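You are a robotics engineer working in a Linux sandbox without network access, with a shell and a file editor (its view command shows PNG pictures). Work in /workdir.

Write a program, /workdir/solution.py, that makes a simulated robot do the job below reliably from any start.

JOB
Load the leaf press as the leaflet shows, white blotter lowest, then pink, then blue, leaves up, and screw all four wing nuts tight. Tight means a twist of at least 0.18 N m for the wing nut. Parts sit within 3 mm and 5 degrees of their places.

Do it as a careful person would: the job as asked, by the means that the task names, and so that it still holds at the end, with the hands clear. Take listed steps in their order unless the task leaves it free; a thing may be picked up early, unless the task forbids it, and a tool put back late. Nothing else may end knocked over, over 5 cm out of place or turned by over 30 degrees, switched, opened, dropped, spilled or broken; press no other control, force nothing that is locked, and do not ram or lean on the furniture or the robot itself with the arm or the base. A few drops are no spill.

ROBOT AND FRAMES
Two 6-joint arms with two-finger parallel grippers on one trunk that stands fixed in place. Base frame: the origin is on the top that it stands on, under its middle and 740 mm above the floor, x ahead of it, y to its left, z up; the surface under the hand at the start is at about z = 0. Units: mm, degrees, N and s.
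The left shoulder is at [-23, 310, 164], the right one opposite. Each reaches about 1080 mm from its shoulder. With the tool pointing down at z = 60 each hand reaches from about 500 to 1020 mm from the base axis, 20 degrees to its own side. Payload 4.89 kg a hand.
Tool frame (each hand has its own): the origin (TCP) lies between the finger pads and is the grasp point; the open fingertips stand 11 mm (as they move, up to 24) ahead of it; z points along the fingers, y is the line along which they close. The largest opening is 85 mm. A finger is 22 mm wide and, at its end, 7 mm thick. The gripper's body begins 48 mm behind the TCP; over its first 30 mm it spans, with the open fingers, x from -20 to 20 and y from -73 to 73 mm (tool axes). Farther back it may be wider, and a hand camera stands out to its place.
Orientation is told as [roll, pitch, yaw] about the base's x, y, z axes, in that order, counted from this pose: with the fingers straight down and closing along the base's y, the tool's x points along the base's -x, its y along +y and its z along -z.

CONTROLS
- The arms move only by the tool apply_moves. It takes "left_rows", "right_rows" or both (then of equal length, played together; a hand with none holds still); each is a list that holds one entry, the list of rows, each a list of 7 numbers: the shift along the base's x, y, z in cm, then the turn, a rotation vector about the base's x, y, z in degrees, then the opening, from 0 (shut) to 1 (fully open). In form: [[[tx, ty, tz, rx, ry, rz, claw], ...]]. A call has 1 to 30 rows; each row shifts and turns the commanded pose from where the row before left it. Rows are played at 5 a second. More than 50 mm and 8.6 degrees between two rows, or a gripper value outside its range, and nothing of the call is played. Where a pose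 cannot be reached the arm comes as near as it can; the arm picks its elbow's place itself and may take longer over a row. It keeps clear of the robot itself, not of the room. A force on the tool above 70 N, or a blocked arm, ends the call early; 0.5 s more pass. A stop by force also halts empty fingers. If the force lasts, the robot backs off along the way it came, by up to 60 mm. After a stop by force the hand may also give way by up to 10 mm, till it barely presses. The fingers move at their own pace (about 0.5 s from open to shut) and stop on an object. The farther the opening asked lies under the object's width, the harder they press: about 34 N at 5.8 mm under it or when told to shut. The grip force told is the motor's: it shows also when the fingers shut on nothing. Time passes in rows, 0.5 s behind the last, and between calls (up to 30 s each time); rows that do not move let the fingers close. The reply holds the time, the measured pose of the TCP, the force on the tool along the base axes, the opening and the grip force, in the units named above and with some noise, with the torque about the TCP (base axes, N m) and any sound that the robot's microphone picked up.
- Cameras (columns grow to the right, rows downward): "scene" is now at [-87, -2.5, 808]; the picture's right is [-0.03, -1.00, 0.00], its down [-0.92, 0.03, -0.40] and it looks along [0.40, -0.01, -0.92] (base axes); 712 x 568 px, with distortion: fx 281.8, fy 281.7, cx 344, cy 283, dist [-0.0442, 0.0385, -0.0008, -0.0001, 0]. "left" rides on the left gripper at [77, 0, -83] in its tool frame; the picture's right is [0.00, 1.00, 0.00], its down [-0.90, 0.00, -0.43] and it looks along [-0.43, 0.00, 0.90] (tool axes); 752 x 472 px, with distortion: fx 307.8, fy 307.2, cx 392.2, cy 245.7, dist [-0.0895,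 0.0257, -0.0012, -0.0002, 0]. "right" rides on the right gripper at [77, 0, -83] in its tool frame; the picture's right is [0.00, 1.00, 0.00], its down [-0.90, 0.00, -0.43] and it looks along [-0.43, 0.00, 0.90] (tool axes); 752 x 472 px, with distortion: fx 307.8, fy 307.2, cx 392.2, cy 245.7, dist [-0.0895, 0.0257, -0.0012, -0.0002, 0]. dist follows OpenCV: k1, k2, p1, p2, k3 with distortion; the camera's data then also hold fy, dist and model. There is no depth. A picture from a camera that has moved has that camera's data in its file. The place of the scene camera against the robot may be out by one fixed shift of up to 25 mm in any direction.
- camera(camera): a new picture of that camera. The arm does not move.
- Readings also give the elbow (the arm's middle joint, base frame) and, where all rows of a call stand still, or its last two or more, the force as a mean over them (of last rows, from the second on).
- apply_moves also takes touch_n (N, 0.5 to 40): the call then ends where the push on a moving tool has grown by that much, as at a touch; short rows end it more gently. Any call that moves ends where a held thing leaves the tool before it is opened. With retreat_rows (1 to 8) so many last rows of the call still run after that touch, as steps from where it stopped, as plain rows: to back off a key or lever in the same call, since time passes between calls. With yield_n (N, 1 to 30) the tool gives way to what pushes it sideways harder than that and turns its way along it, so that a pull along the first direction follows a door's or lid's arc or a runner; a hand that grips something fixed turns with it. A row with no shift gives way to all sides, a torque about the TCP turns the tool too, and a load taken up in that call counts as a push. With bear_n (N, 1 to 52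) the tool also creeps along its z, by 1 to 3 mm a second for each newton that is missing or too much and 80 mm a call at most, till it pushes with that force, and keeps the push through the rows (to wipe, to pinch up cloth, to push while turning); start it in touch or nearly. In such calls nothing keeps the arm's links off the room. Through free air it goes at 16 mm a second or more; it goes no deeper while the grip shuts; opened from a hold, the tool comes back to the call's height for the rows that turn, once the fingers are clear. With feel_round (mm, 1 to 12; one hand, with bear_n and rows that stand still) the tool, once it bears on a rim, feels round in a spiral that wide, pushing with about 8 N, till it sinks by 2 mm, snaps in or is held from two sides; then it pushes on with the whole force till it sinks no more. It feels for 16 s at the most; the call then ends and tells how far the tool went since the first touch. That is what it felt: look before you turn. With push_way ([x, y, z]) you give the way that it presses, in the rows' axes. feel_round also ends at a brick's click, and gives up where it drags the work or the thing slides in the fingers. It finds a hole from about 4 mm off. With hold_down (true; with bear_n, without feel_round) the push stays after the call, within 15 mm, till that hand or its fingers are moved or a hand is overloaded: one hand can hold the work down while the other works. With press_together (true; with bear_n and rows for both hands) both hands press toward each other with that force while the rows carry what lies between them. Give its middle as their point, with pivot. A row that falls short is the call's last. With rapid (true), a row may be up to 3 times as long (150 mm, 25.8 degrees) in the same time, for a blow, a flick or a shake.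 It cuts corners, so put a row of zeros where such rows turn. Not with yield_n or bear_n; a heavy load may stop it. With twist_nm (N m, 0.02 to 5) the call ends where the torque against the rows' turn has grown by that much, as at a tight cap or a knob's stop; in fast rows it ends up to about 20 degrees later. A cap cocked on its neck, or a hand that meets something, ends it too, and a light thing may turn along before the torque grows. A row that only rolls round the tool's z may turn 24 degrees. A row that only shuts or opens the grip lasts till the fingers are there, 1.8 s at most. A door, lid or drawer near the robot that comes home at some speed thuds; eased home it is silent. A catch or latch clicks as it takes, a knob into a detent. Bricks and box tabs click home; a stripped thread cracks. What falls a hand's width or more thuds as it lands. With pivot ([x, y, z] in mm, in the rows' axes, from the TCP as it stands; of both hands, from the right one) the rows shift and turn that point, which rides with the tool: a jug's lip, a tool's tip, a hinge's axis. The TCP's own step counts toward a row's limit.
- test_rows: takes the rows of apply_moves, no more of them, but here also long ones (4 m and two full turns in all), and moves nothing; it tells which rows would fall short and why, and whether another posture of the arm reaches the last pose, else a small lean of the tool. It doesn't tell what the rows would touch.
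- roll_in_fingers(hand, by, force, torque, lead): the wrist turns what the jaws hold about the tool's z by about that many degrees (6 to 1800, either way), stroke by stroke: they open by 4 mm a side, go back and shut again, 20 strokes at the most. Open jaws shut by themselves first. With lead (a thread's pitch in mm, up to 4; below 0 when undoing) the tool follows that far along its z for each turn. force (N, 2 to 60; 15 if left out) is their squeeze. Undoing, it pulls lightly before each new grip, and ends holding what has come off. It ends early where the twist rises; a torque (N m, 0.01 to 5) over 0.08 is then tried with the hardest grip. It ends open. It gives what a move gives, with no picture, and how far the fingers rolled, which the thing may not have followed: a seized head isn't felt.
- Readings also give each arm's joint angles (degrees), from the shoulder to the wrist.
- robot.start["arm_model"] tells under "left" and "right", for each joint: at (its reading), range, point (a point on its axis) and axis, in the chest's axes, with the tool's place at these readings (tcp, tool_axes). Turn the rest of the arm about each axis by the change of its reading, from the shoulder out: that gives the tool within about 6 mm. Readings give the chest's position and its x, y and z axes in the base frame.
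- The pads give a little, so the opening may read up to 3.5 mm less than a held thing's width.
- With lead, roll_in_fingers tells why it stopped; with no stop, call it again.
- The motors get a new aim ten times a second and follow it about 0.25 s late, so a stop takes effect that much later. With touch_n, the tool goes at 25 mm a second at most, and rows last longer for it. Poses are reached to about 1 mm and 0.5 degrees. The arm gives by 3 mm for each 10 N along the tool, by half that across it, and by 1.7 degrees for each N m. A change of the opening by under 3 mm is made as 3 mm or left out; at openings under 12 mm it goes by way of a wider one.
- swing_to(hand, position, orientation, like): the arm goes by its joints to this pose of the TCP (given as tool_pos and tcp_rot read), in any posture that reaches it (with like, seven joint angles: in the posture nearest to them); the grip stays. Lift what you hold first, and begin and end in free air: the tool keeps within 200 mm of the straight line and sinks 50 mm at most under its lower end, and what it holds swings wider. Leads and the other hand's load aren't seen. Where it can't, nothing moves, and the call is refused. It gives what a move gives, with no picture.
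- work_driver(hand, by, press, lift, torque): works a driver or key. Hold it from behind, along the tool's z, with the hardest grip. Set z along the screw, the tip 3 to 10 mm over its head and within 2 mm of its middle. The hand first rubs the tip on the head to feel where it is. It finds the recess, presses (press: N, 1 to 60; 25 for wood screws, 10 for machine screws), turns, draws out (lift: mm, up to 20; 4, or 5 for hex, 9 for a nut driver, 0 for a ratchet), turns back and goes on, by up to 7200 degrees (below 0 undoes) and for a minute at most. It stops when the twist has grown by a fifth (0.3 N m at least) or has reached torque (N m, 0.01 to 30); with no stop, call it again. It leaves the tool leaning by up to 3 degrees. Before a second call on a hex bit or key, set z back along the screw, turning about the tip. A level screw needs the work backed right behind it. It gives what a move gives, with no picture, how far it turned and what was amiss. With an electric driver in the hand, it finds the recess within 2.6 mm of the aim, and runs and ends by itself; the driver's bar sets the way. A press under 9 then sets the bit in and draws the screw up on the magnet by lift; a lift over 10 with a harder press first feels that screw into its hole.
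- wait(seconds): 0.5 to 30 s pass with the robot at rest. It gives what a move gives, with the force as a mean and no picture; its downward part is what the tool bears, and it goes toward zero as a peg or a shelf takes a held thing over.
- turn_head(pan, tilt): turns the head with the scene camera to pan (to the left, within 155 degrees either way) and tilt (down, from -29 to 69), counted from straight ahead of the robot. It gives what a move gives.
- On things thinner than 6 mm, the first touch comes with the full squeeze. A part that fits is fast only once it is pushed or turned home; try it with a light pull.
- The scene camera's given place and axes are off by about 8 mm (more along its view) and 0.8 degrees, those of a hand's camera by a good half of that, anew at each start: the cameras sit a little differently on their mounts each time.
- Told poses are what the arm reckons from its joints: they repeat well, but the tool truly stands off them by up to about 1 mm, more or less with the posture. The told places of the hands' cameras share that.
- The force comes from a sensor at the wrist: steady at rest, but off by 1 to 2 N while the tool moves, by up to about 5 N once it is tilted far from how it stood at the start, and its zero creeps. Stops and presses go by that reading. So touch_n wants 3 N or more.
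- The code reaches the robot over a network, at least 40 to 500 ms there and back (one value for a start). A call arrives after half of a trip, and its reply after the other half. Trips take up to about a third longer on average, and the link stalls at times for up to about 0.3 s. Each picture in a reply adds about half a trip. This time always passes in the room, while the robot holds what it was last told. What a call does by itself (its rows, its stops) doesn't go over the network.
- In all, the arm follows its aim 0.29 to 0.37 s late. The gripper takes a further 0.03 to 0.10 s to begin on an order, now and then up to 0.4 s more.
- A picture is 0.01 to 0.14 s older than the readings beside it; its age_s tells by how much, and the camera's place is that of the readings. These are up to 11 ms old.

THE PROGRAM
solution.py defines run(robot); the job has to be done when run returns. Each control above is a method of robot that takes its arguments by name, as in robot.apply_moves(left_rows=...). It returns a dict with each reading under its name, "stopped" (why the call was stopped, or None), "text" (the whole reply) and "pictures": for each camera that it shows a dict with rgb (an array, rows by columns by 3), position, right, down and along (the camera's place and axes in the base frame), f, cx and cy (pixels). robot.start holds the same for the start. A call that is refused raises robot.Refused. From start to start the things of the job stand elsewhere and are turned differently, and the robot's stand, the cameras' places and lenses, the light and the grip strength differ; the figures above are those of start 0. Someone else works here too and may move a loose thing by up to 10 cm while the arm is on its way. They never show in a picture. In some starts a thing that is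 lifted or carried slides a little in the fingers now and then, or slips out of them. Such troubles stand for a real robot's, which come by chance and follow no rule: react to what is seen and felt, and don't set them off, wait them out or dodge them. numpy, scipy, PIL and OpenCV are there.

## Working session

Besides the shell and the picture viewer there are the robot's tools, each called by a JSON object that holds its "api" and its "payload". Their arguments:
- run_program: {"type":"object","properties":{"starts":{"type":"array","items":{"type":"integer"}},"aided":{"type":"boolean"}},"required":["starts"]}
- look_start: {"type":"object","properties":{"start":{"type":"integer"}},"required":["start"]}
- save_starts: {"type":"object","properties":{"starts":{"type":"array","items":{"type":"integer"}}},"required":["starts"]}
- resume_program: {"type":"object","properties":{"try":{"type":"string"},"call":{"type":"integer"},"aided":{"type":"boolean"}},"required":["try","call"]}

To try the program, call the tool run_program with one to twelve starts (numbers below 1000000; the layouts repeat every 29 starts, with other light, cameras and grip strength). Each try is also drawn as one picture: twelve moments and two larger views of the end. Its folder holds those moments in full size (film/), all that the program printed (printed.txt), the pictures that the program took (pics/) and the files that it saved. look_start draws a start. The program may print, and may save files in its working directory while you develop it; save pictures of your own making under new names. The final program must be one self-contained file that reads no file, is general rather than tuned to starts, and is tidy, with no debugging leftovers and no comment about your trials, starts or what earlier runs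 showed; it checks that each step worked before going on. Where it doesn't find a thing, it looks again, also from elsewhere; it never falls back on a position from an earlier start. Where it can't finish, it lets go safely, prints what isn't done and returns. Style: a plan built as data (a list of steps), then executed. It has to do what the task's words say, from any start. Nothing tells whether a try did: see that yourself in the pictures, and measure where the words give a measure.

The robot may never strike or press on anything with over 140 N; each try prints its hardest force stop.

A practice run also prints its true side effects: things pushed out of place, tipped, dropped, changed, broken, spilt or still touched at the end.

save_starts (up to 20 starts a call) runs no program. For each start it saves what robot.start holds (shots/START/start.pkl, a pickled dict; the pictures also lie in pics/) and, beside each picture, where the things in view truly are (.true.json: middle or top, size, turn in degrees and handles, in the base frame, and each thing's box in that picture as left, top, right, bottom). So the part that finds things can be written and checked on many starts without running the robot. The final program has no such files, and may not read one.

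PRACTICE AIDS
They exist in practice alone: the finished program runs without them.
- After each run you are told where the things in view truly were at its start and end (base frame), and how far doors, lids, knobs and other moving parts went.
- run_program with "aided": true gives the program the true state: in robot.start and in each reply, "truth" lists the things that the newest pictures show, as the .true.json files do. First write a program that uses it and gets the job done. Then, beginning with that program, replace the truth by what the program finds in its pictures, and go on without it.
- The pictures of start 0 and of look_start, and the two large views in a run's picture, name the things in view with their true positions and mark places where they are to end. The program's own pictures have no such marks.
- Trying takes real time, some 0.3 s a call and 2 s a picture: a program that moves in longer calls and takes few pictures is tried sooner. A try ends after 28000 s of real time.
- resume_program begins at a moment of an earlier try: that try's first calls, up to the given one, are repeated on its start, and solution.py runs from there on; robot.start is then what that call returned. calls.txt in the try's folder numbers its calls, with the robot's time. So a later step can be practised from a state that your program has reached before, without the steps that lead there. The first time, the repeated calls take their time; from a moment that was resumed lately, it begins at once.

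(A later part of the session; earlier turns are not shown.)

```bash
cd /workdir && cat src/00_head.py src/10_arm.py src/20_motion.py
```

```text
"""Load the leaf press as the leaflet shows and screw its four wing nuts tight.

The job is the list PLAN at the end of this file.  Above it stand, in this order: geometry, the
arms' kinematics and clearance, motion, vision, and the skills that the plan's steps use.
Lengths are in mm and angles in degrees; a pose is a 4 x 4 matrix in the robot's base frame.
"""
import copy
import itertools
from collections import Counter
from contextlib import contextmanager, suppress
from dataclasses import dataclass, field, replace

import cv2
import numpy as np
from scipy import ndimage
from scipy.optimize import least_squares
from scipy.spatial.transform import Rotation


class Trouble(Exception):
    """Something did not work; the step may be tried again."""


# ---------------------------------------------------------------------------------- geometry

X, Y, Z = np.eye(3)
FINGERS_DOWN = np.diag([-1.0, 1.0, -1.0, 1.0])


def shift(x=0.0, y=0.0, z=0.0):
    pose = np.eye(4)
    pose[:3, 3] = x, y, z
    return pose


def turn(vector):
    """The pose that turns by a rotation vector."""
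    pose = np.eye(4)
    pose[:3, :3] = Rotation.from_rotvec(vector, degrees=True).as_matrix()
    return pose


def nudge(step):
    """The pose of a shift (three numbers) and a rotation vector (three more)."""
    return shift(*step[:3]) @ turn(step[3:6])


def flat(x, y, z, yaw):
    return shift(x, y, z) @ turn(Z * yaw)


def pointing(yaw, lean=0.0):
    """Tool axes that lean about the closing line; a lean over 0 has the camera on the upper side."""
    return turn(Z * yaw) @ turn(Y * lean) @ FINGERS_DOWN


def inverse(pose):
    return np.linalg.inv(pose)


def apply(pose, points):
    return np.asarray(points, float) @ pose[:3, :3].T + pose[:3, 3]


def between(start, end):
    """The shift and the rotation vector, in base axes, that lead from one pose to another."""
    spin = Rotation.from_matrix(end[:3, :3] @ start[:3, :3].T).as_rotvec(degrees=True)
    return end[:3, 3] - start[:3, 3], spin


def gap(start, end):
    """Distance and angle between two poses."""
    return tuple(np.linalg.norm(part) for part in between(start, end))


def yaw_of(pose):
    return np.degrees(np.arctan2(pose[1, 0], pose[0, 0]))


def tilt_of(pose):
    return np.degrees(np.arccos(np.clip(pose[2, 2], -1, 1)))


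def wrap(angle, period=360.0):
    return (angle + period / 2) % period - period / 2


def unit(vectors):
    return vectors / np.maximum(np.linalg.norm(vectors, axis=-1, keepdims=True), 1e-9)


def segment_distance(points, starts, ends):
    """Distances from points (..., n, 3) to segments (..., m, 3), as (..., n, m)."""
    along = (ends - starts)[..., None, :, :]
    offset = points[..., :, None, :] - starts[..., None, :, :]
    share = (offset * along).sum(-1) / np.maximum((along * along).sum(-1), 1e-9)
    return np.linalg.norm(offset - np.clip(share, 0, 1)[..., None] * along, axis=-1)


def box_distance(points, boxes):
    """Signed distance from points (..., 3) to the nearest of the boxes (middle pose, size)."""
    nearest = np.full(points.shape[:-1], 1e3)
    for middle, size in boxes:
        out = np.abs((points - middle[:3, 3]) @ middle[:3, :3]) - np.asarray(size) / 2
        nearest = np.minimum(nearest, np.linalg.norm(np.maximum(out, 0), axis=-1) + np.minimum(out.max(-1), 0))
    return nearest


# ------------------------------------------------------------------- kinematics and clearance

FULL_OPENING = 85.0
FINGER_WIDTH, FINGER_THICKNESS = 22.0, 7.5
CAMERA_BODY = (83.0, 0.0, -98.0)
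GUARD, SAFE_GUARD = 10.0, 42.0      # the robot keeps a gap between its own links that lies between these
TRAVEL_FLOOR = 78.0     # nothing on the table stands this high
MAST = [((0, 0, 0), (0, 0, 25), 45 + 12), ((60, 8, 94), (-70, 8, 94), 16), ((60, -8, 94), (-70, -8, 94), 16),
        ((0, 0, 30), (0, 0, 90), 32), ((0, 0, 100), (-100, 0, 810), 18)]
LEAFLET_FOOT, LEAFLET_SLOPE, LEAFLET_TOP, BACK_WALL = 535.0, 0.45, 280.0, 715.0


def tip_reach(opening):
    """How far the fingertips stand ahead of the TCP; they swing on links of 57.5 mm."""
    return np.sqrt(57.5 ** 2 - (opening / 2 - 5.5) ** 2) - 33.0


def fingertips(opening):
    """Tool-frame points on the ends of the fingers."""
    return np.array([(x, sign * (opening / 2 + y), tip_reach(opening)) for sign in (-1, 1)
                     for x in np.linspace(-0.5, 0.5, 4) * FINGER_WIDTH for y in (0, FINGER_THICKNESS)])


def hand_balls(opening):
    """Balls (tool-frame middle, radius) that cover the gripper and its camera."""
    tip, side = tip_reach(opening), opening / 2
    balls = [((0, 0, z), 39) for z in (-200, -170, -140, -112)]
    balls += [((0, y, -68), 21) for y in (-52, -26, 0, 26, 52)]
    balls += [(CAMERA_BODY, 21), ((55, 0, -108), 12), ((-44, 0, -96), 19), ((-44, 0, -116), 19)]
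    for sign, x in itertools.product((-1, 1), (-1, 1)):
        balls += [((7.2 * x, sign * (side + 3.8), tip - back), 3.8) for back in (3.8, 10, 17)]
        balls += [((5 * x, sign * (side + 7), tip - back), 7) for back in (19, 30, 41)]
        balls += [((7 * x, sign * (side + 18), tip - 54), 13)]
    return np.array([middle for middle, _ in balls], float), np.array([radius for _, radius in balls], float)


class Arm:
    """One arm: its latest readings, its kinematics and the shape of its links.

    Joint vectors hold the six joints that move: pan, shoulder, elbow and three at the wrist.
    """
    MOVING = [0, 1, 3, 4, 5, 6]

    def __init__(self, name, start):
        model = start["arm_model"][name]
        point, axis = np.array(model["point"], float), np.array(model["axis"], float)
        self.name = name
        self.side = np.sign(axis[0, 2])
        self.root = point[0] + start["chest position"]
        self.limits = np.array(model["range"], float)[self.MOVING]
        across = self.side * axis[1]
        self.shoulder_out = (point[1] - point[0]) @ across
        self.wrist_out = (point[5] - point[0]) @ across
        self.upper, self.fore = (np.linalg.norm(np.cross(point[j] - point[i], across)) for i, j in ((1, 3), (3, 4)))
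        self.knuckle = abs((point[6] - point[5]) @ axis[5])
        self.hand = abs((model["tcp"] - point[5]) @ axis[6])
        self.eye = np.eye(4)        # the camera's true pose in its told one
        self.grey = None            # the table's tint in this camera
        self.calibrated = False
        self.read(start)
        self.asked = self.opening
        self.held = None
        self.parking = None

    def read(self, reply):
        def told(key):
            return np.array(reply[f"{self.name}_{key}"], float)
        self.pose = shift(*told("tool_pos")) @ FINGERS_DOWN
        self.pose[:3, :3] = Rotation.from_euler("xyz", told("tcp_rot"), degrees=True).as_matrix() @ self.pose[:3, :3]
        self.joints = told("joint angles")[self.MOVING]
        self.force, self.torque = told("wrist_force"), told("wrist_torque")
        self.opening, self.squeeze = float(told("grip_width")), float(told("grip_force"))

    def load(self):
        """Tool-frame points of what the hand holds."""
        return None if self.held is None else self.held.outline()

    def has_lost(self):
        """Whether the fingers have closed farther than what they held would let them."""
        return self.held is not None and self.opening < self.held.width - 2.5

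    def chain(self, joints):
        """Tool poses and link capsules (start, end, radius) for joint vectors (n, 6)."""
        pan, lift, elbow, pitch, swing, roll = np.radians(np.atleast_2d(joints)).T[..., None]
        ahead = np.cos(self.side * pan) * X + np.sin(self.side * pan) * Y
        out = self.side * np.cross(Z, ahead)

        def ray(angle):
            return np.sin(angle) * ahead + np.cos(angle) * Z
        root = self.root + 0 * ahead
        bend = root + self.upper * ray(lift)
        wrist = bend + self.fore * ray(lift + elbow)
        knuckle = ray(lift + elbow - pitch + np.pi / 2)
        neck = wrist + self.wrist_out * out + self.knuckle * knuckle
        z = np.cos(swing) * out + np.sin(swing) * ray(lift + elbow - pitch + np.pi)
        x = -np.cos(roll) * knuckle - np.sin(self.side * roll) * np.cross(z, knuckle)
        poses = np.tile(np.eye(4), (len(z), 1, 1))
        poses[:, :3] = np.stack([x, np.cross(z, x), z, neck + self.hand * z], -1)
        shoulder = root + self.shoulder_out * out
        links = [(root * (1, 1, 0), root * (1, 1, 0) + 30 * Z, 75), (root - 100 * Z, root + 20 * Z, 60),
                 (root + 38 * out, root + 158 * out, 60), (shoulder, shoulder + 400 * ray(lift), 50),
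                 (bend + 27 * out, bend + 147 * out, 55), (bend + 7 * out, wrist + 7 * out, 38),
                 (wrist - 13 * out, wrist + 127 * out, 48), (neck - 110 * knuckle, neck + 10 * knuckle, 46),
                 (neck - 20 * z, neck + 130 * z, 40)]
        return poses, links

    def solve(self, pose):
        """The joints that give a tool pose, in the elbow-up posture, or None."""
        x, z = pose[:3, 0], pose[:3, 2]
        neck = pose[:3, 3] - self.hand * z - self.root
        radius = np.hypot(neck[0], neck[1])
        if radius < self.wrist_out + 10:
            return None
        bearing = np.arctan2(neck[1], neck[0]) - self.side * np.arcsin(self.wrist_out / radius)
        ahead = np.array([np.cos(bearing), np.sin(bearing), 0])
        swing = np.arccos(np.clip(self.side * (z[1] * ahead[0] - z[0] * ahead[1]), -1, 1))
        slope = np.arctan2(-z[2], z @ ahead)
        knuckle = np.sin(slope) * ahead + np.cos(slope) * Z
        wrist = neck - self.knuckle * knuckle
        joints = self.fold(self.side * bearing, wrist @ ahead, wrist[2], slope, swing,
                           self.side * np.arctan2(np.cross(x, knuckle) @ z, -x @ knuckle))
        joints[0] = wrap(joints[0])
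        inside = np.all((joints > self.limits[:, 0] + 2) & (joints < self.limits[:, 1] - 2))
        return joints if inside and joints[2] > 10 and 12 < joints[4] < 168 else None

    def fold(self, pan, reach, height, slope, swing, roll):
        """Joints from the wrist's place in the arm's plane and the hand's angles (in radians)."""
        cosine = np.clip((reach ** 2 + height ** 2 - self.upper ** 2 - self.fore ** 2)
                         / (2 * self.upper * self.fore), -1, 1)
        elbow = np.arccos(cosine)
        lift = np.arctan2(reach, height) - np.arctan2(self.fore * np.sin(elbow), self.upper + self.fore * cosine)
        return np.degrees(np.stack([pan, lift, elbow, lift + elbow + np.pi / 2 - slope, swing, roll], -1))

    def to_course(self, joints):
        """Coordinates in which a straight line is a level arc round the arm's foot."""
        pan, lift, elbow, pitch, swing, roll = np.radians(joints)
        slope = lift + elbow - pitch + np.pi / 2
        reach = self.upper * np.sin(lift) + self.fore * np.sin(lift + elbow)
        return np.array([pan, reach, self.chain(joints)[0][0, 2, 3], slope, swing, roll])

    def from_course(self, course):
        pan, reach, height, slope, swing, roll = np.transpose(course)
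        height = height - self.root[2] + self.hand * np.sin(swing) * np.sin(slope) - self.knuckle * np.cos(slope)
        return self.fold(pan, reach, height, slope, swing, roll)

    def balls(self, joints, opening):
        """Balls that cover all that moves: middles (n, m, 3), radii, and the link of each."""
        poses, links = self.chain(joints)
        middles, radii, owners = [], [], []
        for index, count in ((2, 3), (3, 8), (4, 3), (5, 9), (6, 4), (7, 4), (8, 2)):
            start, end, radius = links[index]
            for share in np.linspace(0, 1 if index < 8 else 0.3, count):
                middles.append(start + share * (end - start))
                radii.append(radius)
                owners.append(index)
        points, sizes = hand_balls(opening)
        hand = np.einsum("nij,mj->nmi", poses[:, :3, :3], points) + poses[:, None, :3, 3]
        return (np.concatenate([np.stack(middles, 1), hand], 1), np.concatenate([radii, sizes]),
                np.array(owners + [9] * len(sizes)), poses, links)

    def capsules(self, joints):
        """The whole arm at one joint vector as an obstacle: starts, ends, radii."""
        poses, links = self.chain(joints)
        parts = [(start[0], end[0], radius) for start, end, radius in links]
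        parts += [(*apply(poses[0], ends), radius) for ends, radius in (
            ([(0, -55, -68), (0, 55, -68)], 22), ([(0, -50, -60), (0, -47, 5)], 14),
            ([(0, 50, -60), (0, 47, 5)], 14), ([(-45, 0, -105), CAMERA_BODY], 21))]
        return [np.array(column, float) for column in zip(*parts)]

    def clearance(self, joints, opening, other, boxes=(), load=None, guard=GUARD):
        """Free room, at each joint vector, towards the robot itself and towards the room.

        other: the other arm's capsules, if it counts.  load: tool-frame points of what the hand holds.
        """
        middles, radii, owners, poses, links = self.balls(joints, opening)
        if load is not None:
            carried = np.einsum("nij,mj->nmi", poses[:, :3, :3], load) + poses[:, None, :3, 3]
            middles = np.concatenate([middles, carried], 1)
            radii = np.concatenate([radii, np.zeros(len(load))])
            owners = np.concatenate([owners, np.full(len(load), 9)])
        coarse = (radii > 3.9) | (radii == 0)
        outer = coarse & (owners >= 6)

        def room_to(chosen, starts, ends, sizes):
            return (segment_distance(middles[:, chosen], starts, ends) - sizes - radii[chosen, None]).min((1, 2))
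        starts, ends = (np.stack([link[i] for link in links[:4]], 1) for i in (0, 1))
        own = np.minimum.reduce([
            room_to(outer, starts, ends, np.array([link[2] for link in links[:4]])) - guard,
            room_to(coarse, *other) - guard if other else np.full(len(poses), 1e3),
            room_to(coarse, *(np.array(column, float) for column in zip(*MAST))) - max(5, guard - 20)])
        behind = (LEAFLET_FOOT + LEAFLET_SLOPE * middles[..., 2] - middles[..., 0]) / np.hypot(1, LEAFLET_SLOPE)
        before = np.minimum(np.maximum(behind, middles[..., 2] - LEAFLET_TOP), BACK_WALL - middles[..., 0])
        own = np.minimum(own, (before - radii).min(1))
        low = owners >= 5
        free = np.minimum(middles[:, low, 2], box_distance(middles[:, low], boxes)) - radii[low]
        return own, free, radii[low]


# ------------------------------------------------------------------------------------ motion

ROW_SHIFT, ROW_TURN, ROW_ROLL, CALL_ROWS = 42.0, 8.0, 22.0, 30
PARK_PANS = (100, 135, 165, 70)


class OutOfReach(Trouble):
    """The arm cannot get to a pose."""


def straight(start, end, step=ROW_SHIFT, angle=ROW_TURN):
    """Poses from one pose (left out) to another."""
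    move, spin = between(start, end)
    count = int(max(1, np.ceil(np.linalg.norm(move) / step), np.ceil(np.linalg.norm(spin) / angle)))
    poses = []
    for share in np.arange(1, count + 1) / count:
        pose = turn(spin * share) @ start
        pose[:3, 3] = start[:3, 3] + move * share
        poses.append(pose)
    return poses


def thinned(start, poses, step=ROW_SHIFT, angle=ROW_TURN):
    """The fewest of these closely spaced poses that keep each row within its limits."""
    kept = [start]
    for pose, following in zip(poses, poses[1:]):
        distance, degrees = gap(kept[-1], following)
        if distance > step or degrees > angle:
            kept.append(pose)
    return kept[1:] + list(poses[-1:])


def rolled(start, angle, step=ROW_ROLL):
    """Poses that roll the tool about its own axis; with the fingers down, an angle over 0 is clockwise."""
    return [start @ turn(Z * part) for part in np.linspace(0, angle, int(np.ceil(abs(angle) / step)) + 1)[1:]]


def rows_of(start, poses, opening):
    claw = float(np.clip(opening / FULL_OPENING, 0, 1))
    steps = [between(a, b) for a, b in zip([start] + poses, poses)]
    return [[*map(float, move / 10), *map(float, spin), claw] for move, spin in steps]


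class Rig:
    """The robot: moves its arms along clear ways and takes its pictures."""

    def __init__(self, robot):
        self.robot = robot
        self.arms = [Arm(name, robot.start) for name in ("left", "right")]
        self.reply = robot.start

    def other(self, arm):
        return self.arms[arm is self.arms[0]]

    def note(self, reply):
        self.reply = reply
        for arm in self.arms:
            arm.read(reply)
        return reply["stopped"]

    def play(self, arm, poses, opening=None, rest=0, **options):
        """Play poses as rows, then rest for some; tells why the robot stopped early, or None."""
        arm.asked = arm.asked if opening is None else opening
        poses = list(poses) or [arm.pose]
        rows = rows_of(arm.pose, poses + poses[-1:] * rest, arm.asked)
        for first in range(0, len(rows), CALL_ROWS):
            stopped = self.note(self.robot.apply_moves(
                **{arm.name + "_rows": [rows[first:first + CALL_ROWS]]}, **options))
            if stopped and 'as was asked' not in stopped: log('stopped:', stopped[:120], arm.opening, arm.squeeze)
            if arm.has_lost():
                raise Trouble(f"the {arm.held.kind.name} slipped out of the {arm.name} hand")
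            if stopped:
                return stopped
        return None

    def follow(self, arm, poses, opening=None, rest=1, **options):
        """Play poses that should meet nothing."""
        stopped = self.play(arm, poses, opening, rest, **options)
        distance, degrees = gap(arm.pose, poses[-1]) if poses else (0, 0)
        if stopped:
            raise Trouble(f"the {arm.name} hand was {stopped}")
        if distance > 3 or degrees > 2:
            why_short(self, arm, poses[-1])
            raise OutOfReach(f"the {arm.name} hand fell short")

    # -- finding ways

    def lifted(self, arm, pose, opening, load=None):
        """The pose straight above from which the hand can travel over everything on the table."""
        points, radii = hand_balls(opening)
        lowest = (apply(pose, points)[:, 2] - radii).min()
        if load is not None:
            lowest = min(lowest, apply(pose, load)[:, 2].min())
        return shift(z=max(0.0, TRAVEL_FLOOR + 4 - lowest)) @ pose

    def routes(self, arm, start, end, opening):
        """Lists of closely spaced poses from one joint vector to another, clear of robot and room."""
        other, load = self.other(arm).capsules(self.other(arm).joints), arm.load()

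        def room(joints):
            own, free, _ = arm.clearance(joints, opening, other, load=load)
            return own, free.min(1) - TRAVEL_FLOOR
        own, free = room(np.array([start, end]))
        needed = np.minimum(own - 1, 27), np.minimum(free - 1, 0)
        first, last = arm.to_course(start), arm.to_course(end)
        scale = np.array([700, 1, 1, 320, 320, 300])

        def attempt(corners):
            line = np.concatenate([np.linspace(a, b, int(np.linalg.norm((b - a) * scale) / 8) + 2)[1:]
                                   for a, b in zip(corners, corners[1:])])
            joints = arm.from_course(line)
            if np.any(joints < arm.limits[:, 0] + 1) or np.any(joints > arm.limits[:, 1] - 1) or joints[:, 2].min() < 8:
                return None
            spaced = np.arange(0, len(joints), 2)
            for have, (at_start, at_end) in zip(room(joints[spaced]), needed):
                if np.any(have < min(at_start, at_end)):
                    return None
            return list(arm.chain(joints)[0])

        def detours():
            yield []
            for more, rise in sorted(itertools.product((0, 60, -60, 130, -130, 220), (0, 60, 140, 260)),
                                     key=lambda pair: abs(pair[0]) + pair[1]):
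                reach = min(first[1], last[1]) + more
                yield [np.array([c[0], reach, c[2] + rise, *c[3:]]) for c in (first, last)]
            chance = np.random.default_rng(0)
            for attempt_number in range(150):
                shares = np.sort(chance.uniform(0, 1, 1 + attempt_number % 2))
                yield [first + share * (last - first) + chance.normal(0, 1, 6) * (0.25, 110, 0, 0.3, 0.3, 0.6)
                       + (0, 30, chance.uniform(0, 280), 0, 0, 0) for share in shares]
        return filter(None, (attempt([first, *vias, last]) for vias in detours()))

    def agrees(self, arm, poses):
        """Ask the robot whether it can take a hand through these poses."""
        rows = rows_of(arm.pose, poses[::-len(poses) // CALL_ROWS][::-1], arm.asked)
        return "fall short" not in self.robot.test_rows(**{arm.name + "_rows": [rows]})["text"]

    def way(self, arm, pose, opening):
        """Poses that take a hand up, over and down again to a pose."""
        opening = max(opening, arm.opening)
        above = [self.lifted(arm, place, opening, arm.load()) for place in (arm.pose, pose)]
        start, end = map(arm.solve, above)
        if start is None or gap(arm.pose, above[0])[0] < 1:
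            start, above[0] = arm.joints, arm.pose
        for over in itertools.islice([] if end is None else self.routes(arm, start, end, opening), 4):
            poses = [arm.pose]
            for leg in (straight(arm.pose, above[0], 10), over, straight(above[1], pose, 10)):
                if any(gap(poses[-1], step)[0] > 0.5 or gap(poses[-1], step)[1] > 0.3 for step in leg):
                    poses += thinned(poses[-1], leg) + leg[-1:]
            if self.agrees(arm, poses):
                return poses[1:-1]
        raise OutOfReach(f"there is no clear way for the {arm.name} hand")

    def travel(self, arm, pose, opening=None, rest=2):
        """Take the hand to a pose by way of the travelling height, with the other arm out of the way."""
        opening = arm.asked if opening is None else opening
        self.make_room(arm, pose, opening)
        self.cross(arm, pose, opening, rest)

    def lift(self, arm):
        """Raise the hand to the travelling height."""
        above = self.lifted(arm, arm.pose, arm.opening, arm.load())
        if gap(arm.pose, above)[0] > 8:
            self.follow(arm, straight(arm.pose, above, 25), rest=0)

    def cross(self, arm, pose, opening, rest):
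        if abs(opening - arm.asked) > 2:
            self.lift(arm)
        self.follow(arm, self.way(arm, pose, opening), opening, rest)

    def settle(self, arm, pose):
        """Mend what is left of a move.  The arm goes in steps of 1 mm and half a degree, so by whole steps."""
        for _ in range(3):
            move, spin = (size * np.rint(left / size) * (np.abs(left) > 0.62 * size)
                          for left, size in zip(between(arm.pose, pose), (1.0, 0.5)))
            if not move.any() and not spin.any():
                break
            goal = turn(spin) @ arm.pose
            goal[:3, 3] = arm.pose[:3, 3] + move
            self.follow(arm, straight(arm.pose, goal, 10, 4))

    def trim(self, arm, pose, point):
        """Lean the hand a little, so that a point of the tool's frame lies right over its place in that pose."""
        now = apply(arm.pose, point)
        lever, miss = now - arm.pose[:3, 3], (apply(pose, point) - now) * (1, 1, 0)
        spin = np.clip(np.rint(2 * np.degrees(np.cross(lever, miss)) / (lever @ lever)) / 2, -1, 1) * (1, 1, 0)
        if spin.any():
            goal = turn(spin) @ arm.pose
            goal[:3, 3] = arm.pose[:3, 3]
            self.follow(arm, [goal])

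    # -- keeping the idle arm out of the way

    @staticmethod
    def parked(arm, pan):
        return arm.from_course([np.radians(-pan), 300.0, 300.0, np.pi / 2, np.pi / 2, 0.0])

    def best_parking(self, arm, joints, opening, guard=GUARD):
        """The other arm's parking angle that leaves room for these joints, and that room."""
        other = self.other(arm)
        pans = sorted(PARK_PANS, key=lambda pan: pan != other.parking)
        if np.linalg.norm(arm.chain(joints)[0][:, :2, 3] - other.root[:2], axis=1).min() > 520:
            pans = pans[:1]
        rooms = [arm.clearance(joints, opening, other.capsules(self.parked(other, pan)), guard=guard)[0].min()
                 for pan in pans]
        return next((pan, room) for pan, room in zip(pans, rooms) if room >= min(max(rooms), 50 - guard) - 3)

    def make_room(self, arm, pose, opening):
        joints = [arm.solve(place) for place in (pose, self.lifted(arm, pose, opening))]
        if any(q is None for q in joints):
            raise OutOfReach(f"out of the {arm.name} hand's reach")
        self.park(self.other(arm), self.best_parking(arm, np.array(joints), opening)[0])
        arm.parking = None

    def park(self, arm, pan=PARK_PANS[0]):
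        if arm.parking != pan:
            joints = self.parked(arm, pan)
            joints[5] = np.clip(arm.joints[5], -60, 60)
            self.cross(arm, arm.chain(joints)[0][0], arm.asked, 0)
            arm.parking = pan
```

```bash
cd /workdir && cat src/30_parts.py src/50_bench.py src/55_planner.py
```

```text
# --------------------------------------------------------------------------------- the parts
# A part's frame lies in the middle of its underside, z up; it is gripped along its y.

BASE_TOP, STOP_TOP, STUD_TOP = 14.0, 47.0, 68.0
STUDS = [(50.0, 33.0), (-50.0, -33.0), (50.0, -33.0), (-50.0, 33.0)]
STOP_HOLES = [(86.0, 0.0), (-86.0, 0.0)]
BOARD_TOP, RISER_TOP, HOLDER_TOP = 6.0, 14.0, 20.0
BOSS_TOP, WING_THICKNESS, PITCH = 9.4, 2.7, 1.0     # of a wing nut


@dataclass(frozen=True)
class Colour:
    """A stretch of hues (log red/green, log blue/green) and of log brightness, against the table's."""
    first: tuple
    last: tuple
    spread: float
    light: tuple
    shaded: "Colour" = None

    def likeness(self, tint):
        first, along = np.array(self.first), np.subtract(self.last, self.first)
        offset = tint[..., :2] - first
        offset -= np.clip(offset @ along / (along @ along), 0, 1)[..., None] * along
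        offset[..., 1] /= np.hypot(1, 0.03 * np.exp(-tint[..., 1] - tint[..., 2]) / self.spread)   # dim blue is unsure
        off_light = tint[..., 2] - np.clip(tint[..., 2], *self.light)
        likeness = 1 / (1 + ((offset ** 2).sum(-1) / self.spread ** 2 + (off_light / 0.2) ** 2) ** 2)
        return likeness if self.shaded is None else np.maximum(likeness, self.shaded.likeness(tint))


PINE = Colour((0.12, -0.14), (0.21, -0.33), 0.055, (-0.45, 1.2))
KRAFT = Colour((0.24, -0.26), (0.30, -0.38), 0.06, (-0.6, 0.7))
WALNUT = Colour((0.17, -0.05), (0.42, -0.36), 0.075, (-2.0, -0.2), Colour((0.25, -0.3), (0.35, -0.45), 0.08, (-2.0, -1.0)))
BRASS = Colour((0.15, -0.52), (0.32, -1.5), 0.2, (-1.8, 1.2))
WHITE = Colour((0.0, 0.0), (0.05, -0.03), 0.07, (0.1, 1.3))
PINK = Colour((0.24, 0.08), (0.36, 0.02), 0.09, (-0.4, 1.0))
BLUE = Colour((-0.18, 0.16), (-0.26, 0.24), 0.08, (0.0, 1.0))
GREEN = Colour((-0.28, -0.22), (-0.48, -0.38), 0.10, (-1.2, 0.4))
STEEL = Colour((-0.04, -0.02), (0.10, 0.10), 0.10, (-0.5, 1.3), Colour((-0.05, -0.15), (0.10, 0.10), 0.10, (-1.6, -0.5)))
FELT = Colour((-0.14, 0.13), (-0.20, 0.26), 0.08, (-1.5, -0.1))
TABLE = Colour((-0.04, -0.04), (0.02, 0.03), 0.07, (-0.8, 0.3))


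def circle(radius, z, count=24, middle=(0, 0)):
    angles = np.arange(count) * 2 * np.pi / count
    return np.stack([middle[0] + radius * np.cos(angles), middle[1] + radius * np.sin(angles),
                     np.full(count, float(z))], 1)


def corners(size):
    return np.array(list(itertools.product((-0.5, 0.5), (-0.5, 0.5), (0, 1)))) * size


def rim(length, width, z, spacing):
    """Edge samples (point, outward direction, whether the part's colour lies inside) of a rectangle."""
    samples = []
    for out, side, across, along in ((X, Y, length, width), (Y, X, width, length)):
        count = int(np.clip(along / spacing, 10, 36))
        for sign, place in itertools.product((-1, 1), np.linspace(2 - along / 2, along / 2 - 2, count)):
            samples.append([*(sign * across / 2 * out + place * side + z * Z), *(sign * out), 1])
    return samples


def ring(radius, z, middle=(0, 0), hole=False, count=14, coloured=1):
    """Edge samples of a disc or of a hole."""
    return [[*point, *((-1 if hole else 1) * out), coloured]
            for point, out in zip(circle(radius, z, count, middle), circle(1, 0, count))]


@dataclass(frozen=True)
class Grip:
    """A way to pinch a part: at a point of it, along one of its axes."""
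    height: float           # of the point, over the part's underside
    width: float
    dip: float              # how far under the point the fingertips should reach
    least: float            # and how far they must
    axis: tuple = (0, 1, 0)
    cost: float = 0.0


@dataclass(eq=False)
class Kind:
    """A sort of part: its size, its looks, the ways in which it can lie and be gripped."""
    name: str
    size: tuple
    colour: Colour
    grips: list = field(default_factory=list)
    edges: list = field(default_factory=list)       # samples on its top; without them its outline is used
    marks: list = field(default_factory=list)       # samples on its top that add to its outline
    pieces: list = None                             # convex pieces, as corner points
    rests: list = None                              # attitude on a level support, and period of its yaw
    support: float = RISER_TOP                      # the height on which it is laid out
    wobble: float = 1.0                             # how far off its attitude it tends to lie
    drop: float = 3.0                               # how far over its seat it may be let go
    pinch: float = 5.0                              # how far under its width the fingers are told to go
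    rims: tuple = (STUD_TOP,)                       # the heights on which it may catch on its way to its seat
    slack: float = 3.0                              # how far over its seat it may seem to be when it is there
    open_below: bool = False                        # its outline has no lower end
    sunk: float = 0.0                               # how much of it may be hidden while it stands

    def __post_init__(self):
        self.edges, self.marks = (np.array(samples, float).reshape(-1, 7) for samples in (self.edges, self.marks))
        self.pieces = self.pieces or [corners(self.size)]
        self.rests = self.rests or [(np.eye(4), 180)]
        self.middle = shift(z=self.size[2] / 2)
        self.round = self.rests[0][1] == 0

    def points(self):
        return np.concatenate(self.pieces)

    def lodgings(self, levels):
        """How it may be found (rest, height): as it is laid out, or in any rest on one of the levels."""
        rests = range(len(self.rests))
        laid_out = {(rest, self.support) for rest in rests[:1 if self.sunk else None]}
        return sorted(laid_out | set(itertools.product(rests, levels)))

    def stagings(self):
        """The attitudes in which it can be set down on the table without falling over."""
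        return [attitude for attitude, _ in self.rests[1 if self.sunk else 0:]]

    def look(self, pose):
        """The kind as it shows in this pose, unless it is held."""
        if not self.sunk or tilt_of(pose) > 45:
            return self
        return replace(self, pieces=[np.maximum(piece, (-99, -99, self.sunk)) for piece in self.pieces], open_below=True)


def sheet(name, thickness, colour):
    grip = Grip(thickness / 2, 58.0, max(thickness / 2 + 1.5, 8 - thickness / 2), 0.5)
    return Kind(name, (161.0, 58.0, thickness), colour, [grip], rim(161.0, 58.0, thickness, 4), pinch=3.0, drop=8.0,
                rims=(STUD_TOP, STOP_TOP))


def drum(*rings):
    return np.concatenate([circle(radius, z) for radius, z in rings])


def wing(sign):
    outline = [(5.0, 2.3), (11.1, 4.1), (16.0, 10.2), (16.0, 16.2), (12.9, 18.3), (8.6, 16.4), (5.0, 9.7)]
    return np.array([(x, sign * y, z) for y, z in outline for x in (-WING_THICKNESS / 2, WING_THICKNESS / 2)])


BASE = Kind("press base", (204.0, 104.0, BASE_TOP), PINE, support=0.0, wobble=0.3, edges=(
    rim(204.0, 103.4, BASE_TOP, 5)
    + [s for hole in STOP_HOLES for s in ring(4.47, BASE_TOP, hole, hole=True)]
    + [s for stud in STUDS for s in ring(1.95, STUD_TOP + 0.3, stud, count=10, coloured=0)]))
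WHITE_BLOTTER = sheet("white blotter", 3.0, WHITE)
PINK_BLOTTER = sheet("pink blotter", 3.0, PINK)
BLUE_BLOTTER = sheet("blue blotter", 3.0, BLUE)
CARD = sheet("drying card", 4.0, KRAFT)
PLATE = sheet("pressing plate", 9.0, GREEN)
BATTEN = Kind("clamp batten", (92.0, 22.0, 12.0), WALNUT, [Grip(6.0, 22.0, 4.5, -1.5)],
              rim(91.6, 21.6, 12.0, 3) + [s for x in (-33, 33) for s in ring(3.9, 12.0, (x, 0), hole=True)],
              support=BOARD_TOP / 2, wobble=6.0)
WASHER = Kind("washer", (18.0, 18.0, 2.0), STEEL, [Grip(1.0, 18.0, 5.0, 0.2)],
              ring(9.05, 2.0, count=40) + ring(3.25, 2.0, hole=True, count=18),
              pieces=[drum((9, 0), (9, 2))], rests=[(np.eye(4), 0)], drop=6.0)
STOP = Kind("end stop", (8.0, 8.0, 44.0), WALNUT, [Grip(35.0, 8.0, 8.0, 1.5)], support=7.0, wobble=2.0, drop=0.0,
            pieces=[drum((3, 0), (4, 1), (4, 43), (3, 44))], sunk=14.0, rims=(BASE_TOP,), slack=5.0,
            rests=[(np.eye(4), 0), (shift(-22, 0, 4) @ turn(90 * Y), 180)])
NUT = Kind("wing nut", (13.0, 32.0, 18.2), BRASS,
           [Grip(13.2, 32.0, 6.0, 0.4), Grip(8.7, 17.4, 5.0, -0.2, axis=(0, 0, 1), cost=25)],
           support=BOARD_TOP / 2, wobble=8.0, slack=2.5, pieces=[drum((6.7, 0), (5.35, BOSS_TOP)), wing(1), wing(-1)],
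           marks=ring(2.9, BOSS_TOP, hole=True, count=24),
           rests=[(np.eye(4), 180), (shift(-9.1, 0, 6.5) @ turn(90 * Y), 360)])

# ---------------------------------------------------------------- what is known of the table

@dataclass(eq=False)
class Part:
    kind: Kind
    pose: np.ndarray        # in the base frame; in the tool's while a hand holds it
    width: float = 0.0      # between the fingers that hold it
    staged: bool = False    # set down on its way to the press

    def outline(self):
        return apply(self.pose, np.concatenate([corners(np.multiply(self.kind.size, (share, 1, 1)))
                                                for share in (1, 0.5, 0)]))

    def moved(self, frame):
        return Part(self.kind, frame @ self.pose)

    def middle(self):
        return (self.pose @ self.kind.middle)[:3, 3]

    def box(self, margin=0.0):
        return self.pose @ self.kind.middle, np.add(self.kind.size, 2 * margin)

    def stand(self):
        """A box round the riser, pin or holder on which the part was laid out, if there is one."""
        x, y, z = self.pose[:3, 3]
        if self.kind is STOP and tilt_of(self.pose) < 45 and z > BOARD_TOP / 2:
            return [(shift(x, y, HOLDER_TOP / 2), (60, 60, HOLDER_TOP))]
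        if self.kind.support == RISER_TOP and z > RISER_TOP - 4:
            return [(flat(x, y, RISER_TOP / 2 - 1, yaw_of(self.pose)), (*np.subtract(self.kind.size[:2], 4), RISER_TOP))]
        return []


class Bench:
    """The parts that were found, those that are built in, and a map of the table under them."""
    CELL = 3.0

    def __init__(self):
        self.press = None
        self.loose = []
        self.built = []         # their poses are in the press's frame
        self.stands = []
        self.missed = {}        # where a part of a kind was last seen before it went missing
        self.cells = plane_grid((250, 0), (330, 870), self.CELL, BOARD_TOP / 2)
        self.sums = np.full((3, *self.cells.shape[:2]), 1e-6)      # felt, bare table, weight
        self.boards = np.zeros(self.cells.shape[:2])

    def stack(self, without=None):
        return [part.moved(self.press.pose) for part in self.built if part is not without]

    def built_at(self, kind, place):
        return next((part for part in self.built
                     if part.kind is kind and np.linalg.norm(part.pose[:2, 3] - place) < 5), None)

    def of_kind(self, kind):
        return [part for part in self.loose if part.kind is kind]

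    def count(self, kind):
        return sum(part.kind is kind for part in self.loose + self.built)

    def lose(self, part):
        """Strike off a part that is not where it was."""
        self.loose = [other for other in self.loose if other is not part]
        self.missed[part.kind] = part.middle() * (1, 1, 0) + (0, 0, 10)

    def add(self, part):
        self.loose.append(part)
        self.stands += part.stand()

    def boxes(self, without=None):
        """Everything that a hand has to keep clear of."""
        return ([part.box(1.0) for part in self.loose if part is not without]
                + [part.box() for part in [self.press, *self.stack(without)]] + self.stands
                + [(self.press.pose @ shift(x, y, STUD_TOP / 2), (6, 6, STUD_TOP)) for x, y in STUDS])

    def levels(self, place, reach):
        """The heights on which something dropped near a place may have come to lie."""
        levels = [BOARD_TOP / 2]
        for middle, size in self.boxes():
            top = middle[2, 3] + size[2] / 2
            if min(size[:2]) > 20 and box_distance(place, [(middle, size)]) < reach and top > min(levels) + 6:
                levels += [top] if all(abs(top - level) > 6 for level in levels) else []
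        return levels

    def admits(self, part, strayed):
        """Whether a part that seems to be seen can be there; only one that has strayed may lie on others."""
        others = self.loose + self.stack() + ([] if self.press is None else [self.press])
        for other in others:
            if overlap(part.kind, part.pose, other.kind, other.pose):
                on_top = part.middle()[2] > other.middle()[2] + other.kind.size[2] / 2
                if not strayed or not on_top or other.kind.colour is part.kind.colour and other.kind.size[0] < 50:
                    return False
        if not strayed:
            return True
        points = part.outline()
        lowest = points[:, 2].min()
        return -8 < lowest - self.floor(points, [box for box in self.boxes() if box[0][2, 3] < lowest + 3]).max() < 11

    def chart(self, picture):
        """Add what a picture shows of the felt boards and of the bare table; near views count most."""
        weight = picture.shows(self.cells) * (300 / np.linalg.norm(self.cells - picture.pose[:3, 3], axis=-1)) ** 6
        tints = picture.tint(picture.colours(picture.project(self.cells)))
        self.sums += weight * np.stack([FELT.likeness(tints), TABLE.likeness(tints), np.ones_like(weight)])
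        felt = ndimage.binary_opening(self.sums[0] > np.maximum(self.sums[1], 0.25 * self.sums[2]), np.ones((2, 2)))
        felt &= np.linalg.norm(self.cells, axis=-1) > 75
        patches, count = ndimage.label(ndimage.binary_dilation(felt, iterations=3))
        boards = np.zeros(felt.shape, np.uint8)
        for patch in range(1, count + 1):
            cells = np.argwhere(felt & (patches == patch))[:, ::-1]
            if len(cells) > 400:
                cv2.fillConvexPoly(boards, cv2.convexHull(np.int32(cells)), 1)
        self.boards = BOARD_TOP * boards

    def floor(self, points, boxes):
        """The height of whatever lies under each point."""
        cell = np.rint((points[:, :2] - self.cells[0, 0, :2]) / self.CELL).astype(int)
        column, row = np.clip(cell, 0, np.array(self.boards.shape[::-1]) - 1).T
        heights = self.boards[row, column]
        for middle, size in boxes:
            if np.abs(middle[:2, 3] - points[0, :2]).max() < max(size) + 100:
                level = np.column_stack([points[:, :2], np.full(len(points), middle[2, 3])])
                under = np.all(np.abs((level - middle[:3, 3]) @ middle[:3, :3]) < np.add(size, 1.0) / 2, axis=1)
                heights[under] = np.maximum(heights[under], middle[2, 3] + np.abs(middle[2, :3]) @ size / 2)
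        return heights

    def clear_spots(self, radius, near, without=None):
        """Places on the bare table with so much room round them, the nearest to a point first."""
        boxes = self.boxes(without)
        sideways = [middle[1, 3] for middle, _ in boxes]
        x, y = self.cells[..., 0], self.cells[..., 1]
        bare = ndimage.median_filter(self.sums[1] / self.sums[2], 3) > 0.35
        bare &= (x > 60) & (x < LEAFLET_FOOT - 30) & (y > min(sideways) - 40) & (y < max(sideways) + 40)
        bare &= box_distance(self.cells, [(shift(z=BOARD_TOP / 2 - m[2, 3]) @ m, size) for m, size in boxes]) > 5
        room = ndimage.distance_transform_edt(bare & (self.boards == 0)) * self.CELL
        places, rooms = self.cells[room > radius] * (1, 1, 0), room[room > radius]
        spots = []
        for place in places[np.argsort(np.linalg.norm(places - near, axis=1) - 4 * np.minimum(rooms - radius, 20))][::5]:
            if all(np.linalg.norm(place - other) > 70 for other in spots):
                spots.append(place)
        return spots

# ------------------------------------------------------------------------ choosing the grasps

LEANS = (0, 10, -10, 18, -18, 25, -25, 32, -32, 40, -40, 50, -50, 58, -58)
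SPARE_OPENING, RELEASE_OPENING = 11.0, 8.0
CLEAR_OF_WINGS = 43.0   # the opening with which the fingers pass round a nut


@dataclass
class Hold:
    """One hand's way of taking a part from where it lies."""
    arm: Arm
    grip: Grip
    spin: float
    lean: float
    tool: np.ndarray = None     # the tool's pose in the part's frame
    grounded: bool = False      # the fingertips have to go right down to the floor
    cost: float = 0.0
    room: float = None          # what the arm's lack of room adds to the cost, once that is known


@dataclass
class Move:
    """Taking a part to a seat in the press or, on its way there, to a clear spot."""
    hold: Hold
    target: np.ndarray          # the part's pose; a seat's is in the press's frame
    seated: bool


class Planner:
    def __init__(self, rig, bench):
        self.rig, self.bench = rig, bench
        self.refused = []       # tool poses that an arm turned out not to manage

    def room_cost(self, arm, poses, opening, boxes, guard=GUARD):
        """How awkward it is to lower a hand to each of these poses; infinite if it cannot be done."""
        if any(other is arm and max(np.divide(gap(pose, poses[0]), (25, 14))) < 1 for other, pose in self.refused):
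            return np.inf
        joints = []
        for pose in poses:
            for raised in (pose, shift(z=25) @ pose, shift(z=25) @ self.rig.lifted(arm, pose, opening)):
                joints.append(arm.solve(raised))
                if joints[-1] is None:
                    return np.inf
        joints = np.array(joints)
        if np.abs(np.diff(joints[:, 5])).max() > 180:
            return np.inf
        own, free, radii = arm.clearance(joints, opening, None, boxes, guard=guard)
        spare = (free - 0.15 * (radii - 3.8)).min(0)
        if own.min() < 0 or spare.min() < -0.1:
            return np.inf
        own = min(own.min(), self.rig.best_parking(arm, joints, opening, guard)[1])
        if own < 0:
            return np.inf
        return (2 * max(0, 50 - guard - own) + 2 * max(0, 6 - spare[radii > 7].min()) + max(0, 35 - joints[:, 2].min())
                + max(0, np.abs(joints[:, 5]).max() - 150))

    def shaped(self, part, hold, boxes):
        """The hold worked out for where the part lies, or None if the fingers cannot get at it so."""
        grip, point = hold.grip, apply(part.pose, hold.grip.height * Z)
        if part.kind.round or hold.spin == 0:
            closing = (part.pose @ turn(Z * hold.spin))[:3, :3] @ grip.axis
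        else:
            closing = -part.pose[:3, :3] @ grip.axis
        if abs(closing[2]) > 0.4:
            return None
        down = unit(closing[2] * closing - Z)
        pose = np.eye(4)
        pose[:3, :3] = np.stack([np.cross(closing, down), closing, down], 1) @ turn(Y * hold.lean)[:3, :3]
        sine, cosine = abs(np.sin(np.radians(hold.lean))), np.cos(np.radians(hold.lean))
        tips = np.concatenate([fingertips(grip.width + more) for more in (0, SPARE_OPENING / 2, SPARE_OPENING)])
        dip = grip.dip
        for _ in range(3):
            inset = np.clip(0.55 * dip / max(sine, 1e-3), 3.5, FINGER_WIDTH / 2) if sine else FINGER_WIDTH / 2
            depth = (dip - inset * sine) / cosine
            on_pad = np.sign(pose[2, 0]) * (inset - FINGER_WIDTH / 2) * X + (tip_reach(grip.width) - depth) * Z
            pose[:3, 3] = point - pose[:3, :3] @ on_pad
            points = apply(pose, tips)
            too_low = (self.bench.floor(points, boxes) + 0.5 - points[:, 2]).max()
            if too_low < 0.05:
                break
            dip -= too_low
        if too_low > 0.3 or depth < grip.least + (1.0 if sine else 0):
            return None
        cost = (grip.cost + 8 * (grip.dip - dip) + abs(hold.lean) * (0.5 + part.kind.size[0] / 80)
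                + 60 * abs(closing[2]) + 12 * (hold.arm.parking is not None))
        return replace(hold, tool=inverse(part.pose) @ pose, cost=cost, room=None,
                       grounded=dip < grip.dip and depth < grip.least + 1.5)

    def holds(self, part, boxes, leans=LEANS):
        """Every way in which fingers can take a part, the best first."""
        spins = range(0, 360, 30) if part.kind.round else (0, 180)
        found = [self.shaped(part, Hold(*choice), boxes)
                 for choice in itertools.product(self.rig.arms, part.kind.grips, spins, leans)]
        return sorted(filter(None, found), key=lambda hold: hold.cost)

    def taking_cost(self, part, hold, boxes):
        if hold.room is None:
            hold.room = self.room_cost(hold.arm, [part.pose @ hold.tool], hold.grip.width + SPARE_OPENING, boxes)
        return hold.cost + hold.room

    def release(self, width, pose, boxes):
        """How far over its place a part has to be let go, so that the fingertips stay clear."""
        points = apply(pose, np.concatenate([fingertips(width), fingertips(width + RELEASE_OPENING)]))
        return max(0.0, (self.bench.floor(points, boxes) + 0.3 - points[:, 2]).max())

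    def placing_cost(self, kind, hold, target, seated, boxes):
        pose = target @ hold.tool
        if pose[2, 2] > (-0.96 if seated and kind is NUT else -0.45):
            return np.inf
        drop = self.release(hold.grip.width, pose, boxes)
        if drop > (kind.drop if seated else 3.5):
            return np.inf
        opening = hold.grip.width + RELEASE_OPENING
        return 3 * drop + self.room_cost(hold.arm, [shift(z=drop) @ pose], opening, boxes, SAFE_GUARD)

    def best_move(self, part, holds, targets, seated, boxes):
        best, least = None, np.inf
        frame = self.bench.press.pose if seated else np.eye(4)
        for hold in holds:
            if hold.cost > least - 5:
                break
            if (frame @ targets[0] @ hold.tool)[2, 2] > -0.45 or self.taking_cost(part, hold, boxes) >= least:
                continue
            for target in targets:
                cost = hold.cost + hold.room + self.placing_cost(part.kind, hold, frame @ target, seated, boxes)
                if cost < least:
                    best, least = Move(hold, target, seated), cost
                if least < hold.cost + hold.room + 5:
                    break
        return best

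    def next_move(self, part, seats, boxes=None, stops=2):
        """The move to one of the seats or else, with so many stops allowed, the first move of a way there."""
        kind = part.kind
        boxes = boxes or self.bench.boxes(part)
        move = self.best_move(part, self.holds(part, boxes, LEANS[:1] if kind is NUT else LEANS), seats, True, boxes)
        if move or not stops:
            return move
        holds = self.holds(part, boxes)
        near = (part.middle() + self.bench.press.middle()) / 2
        spots = self.bench.clear_spots(np.hypot(*kind.size[:2]) / 2 + 22, near, part)[:6]
        for further in range(stops):
            for attitude, spot in itertools.product(kind.stagings()[:None if further else 1], spots):
                targets = [flat(*spot, yaw) @ attitude for yaw in range(0, 360, 30)]
                for _ in range(3):
                    move = self.best_move(part, holds, targets, False, boxes)
                    if not move:
                        break
                    if self.next_move(Part(kind, move.target), seats, boxes, further):
                        return move
                    targets = [target for target in targets if gap(target, move.target)[1] > 45]
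        return None

    def stroke(self, nut, most):
        """The hand, its pose over the flats of the wings, and the angle for the next stroke at a nut on its stud."""
        x, y, z = nut.pose[:3, 3]
        height = max(z + BOSS_TOP, STUD_TOP) + 2 + tip_reach(WING_THICKNESS)
        starts = [self.bench.press.pose @ shift(x, y, height) @ pointing(yaw_of(nut.pose) + more) for more in (90, 270)]
        boxes = self.bench.boxes(nut)
        arms = sorted(self.rig.arms, key=lambda arm: arm.parking is not None)
        for guard, angle, arm in itertools.product((SAFE_GUARD, GUARD), (most, most * 2 / 3, most / 3), arms):
            costs = [self.room_cost(arm, [start, *rolled(start, angle, 30)], CLEAR_OF_WINGS, boxes, guard)
                     for start in starts]
            if min(costs) < np.inf:
                return arm, starts[np.argmin(costs)], angle
        self.refused.clear()
        raise Trouble("no hand has room to turn the wing nut")
```

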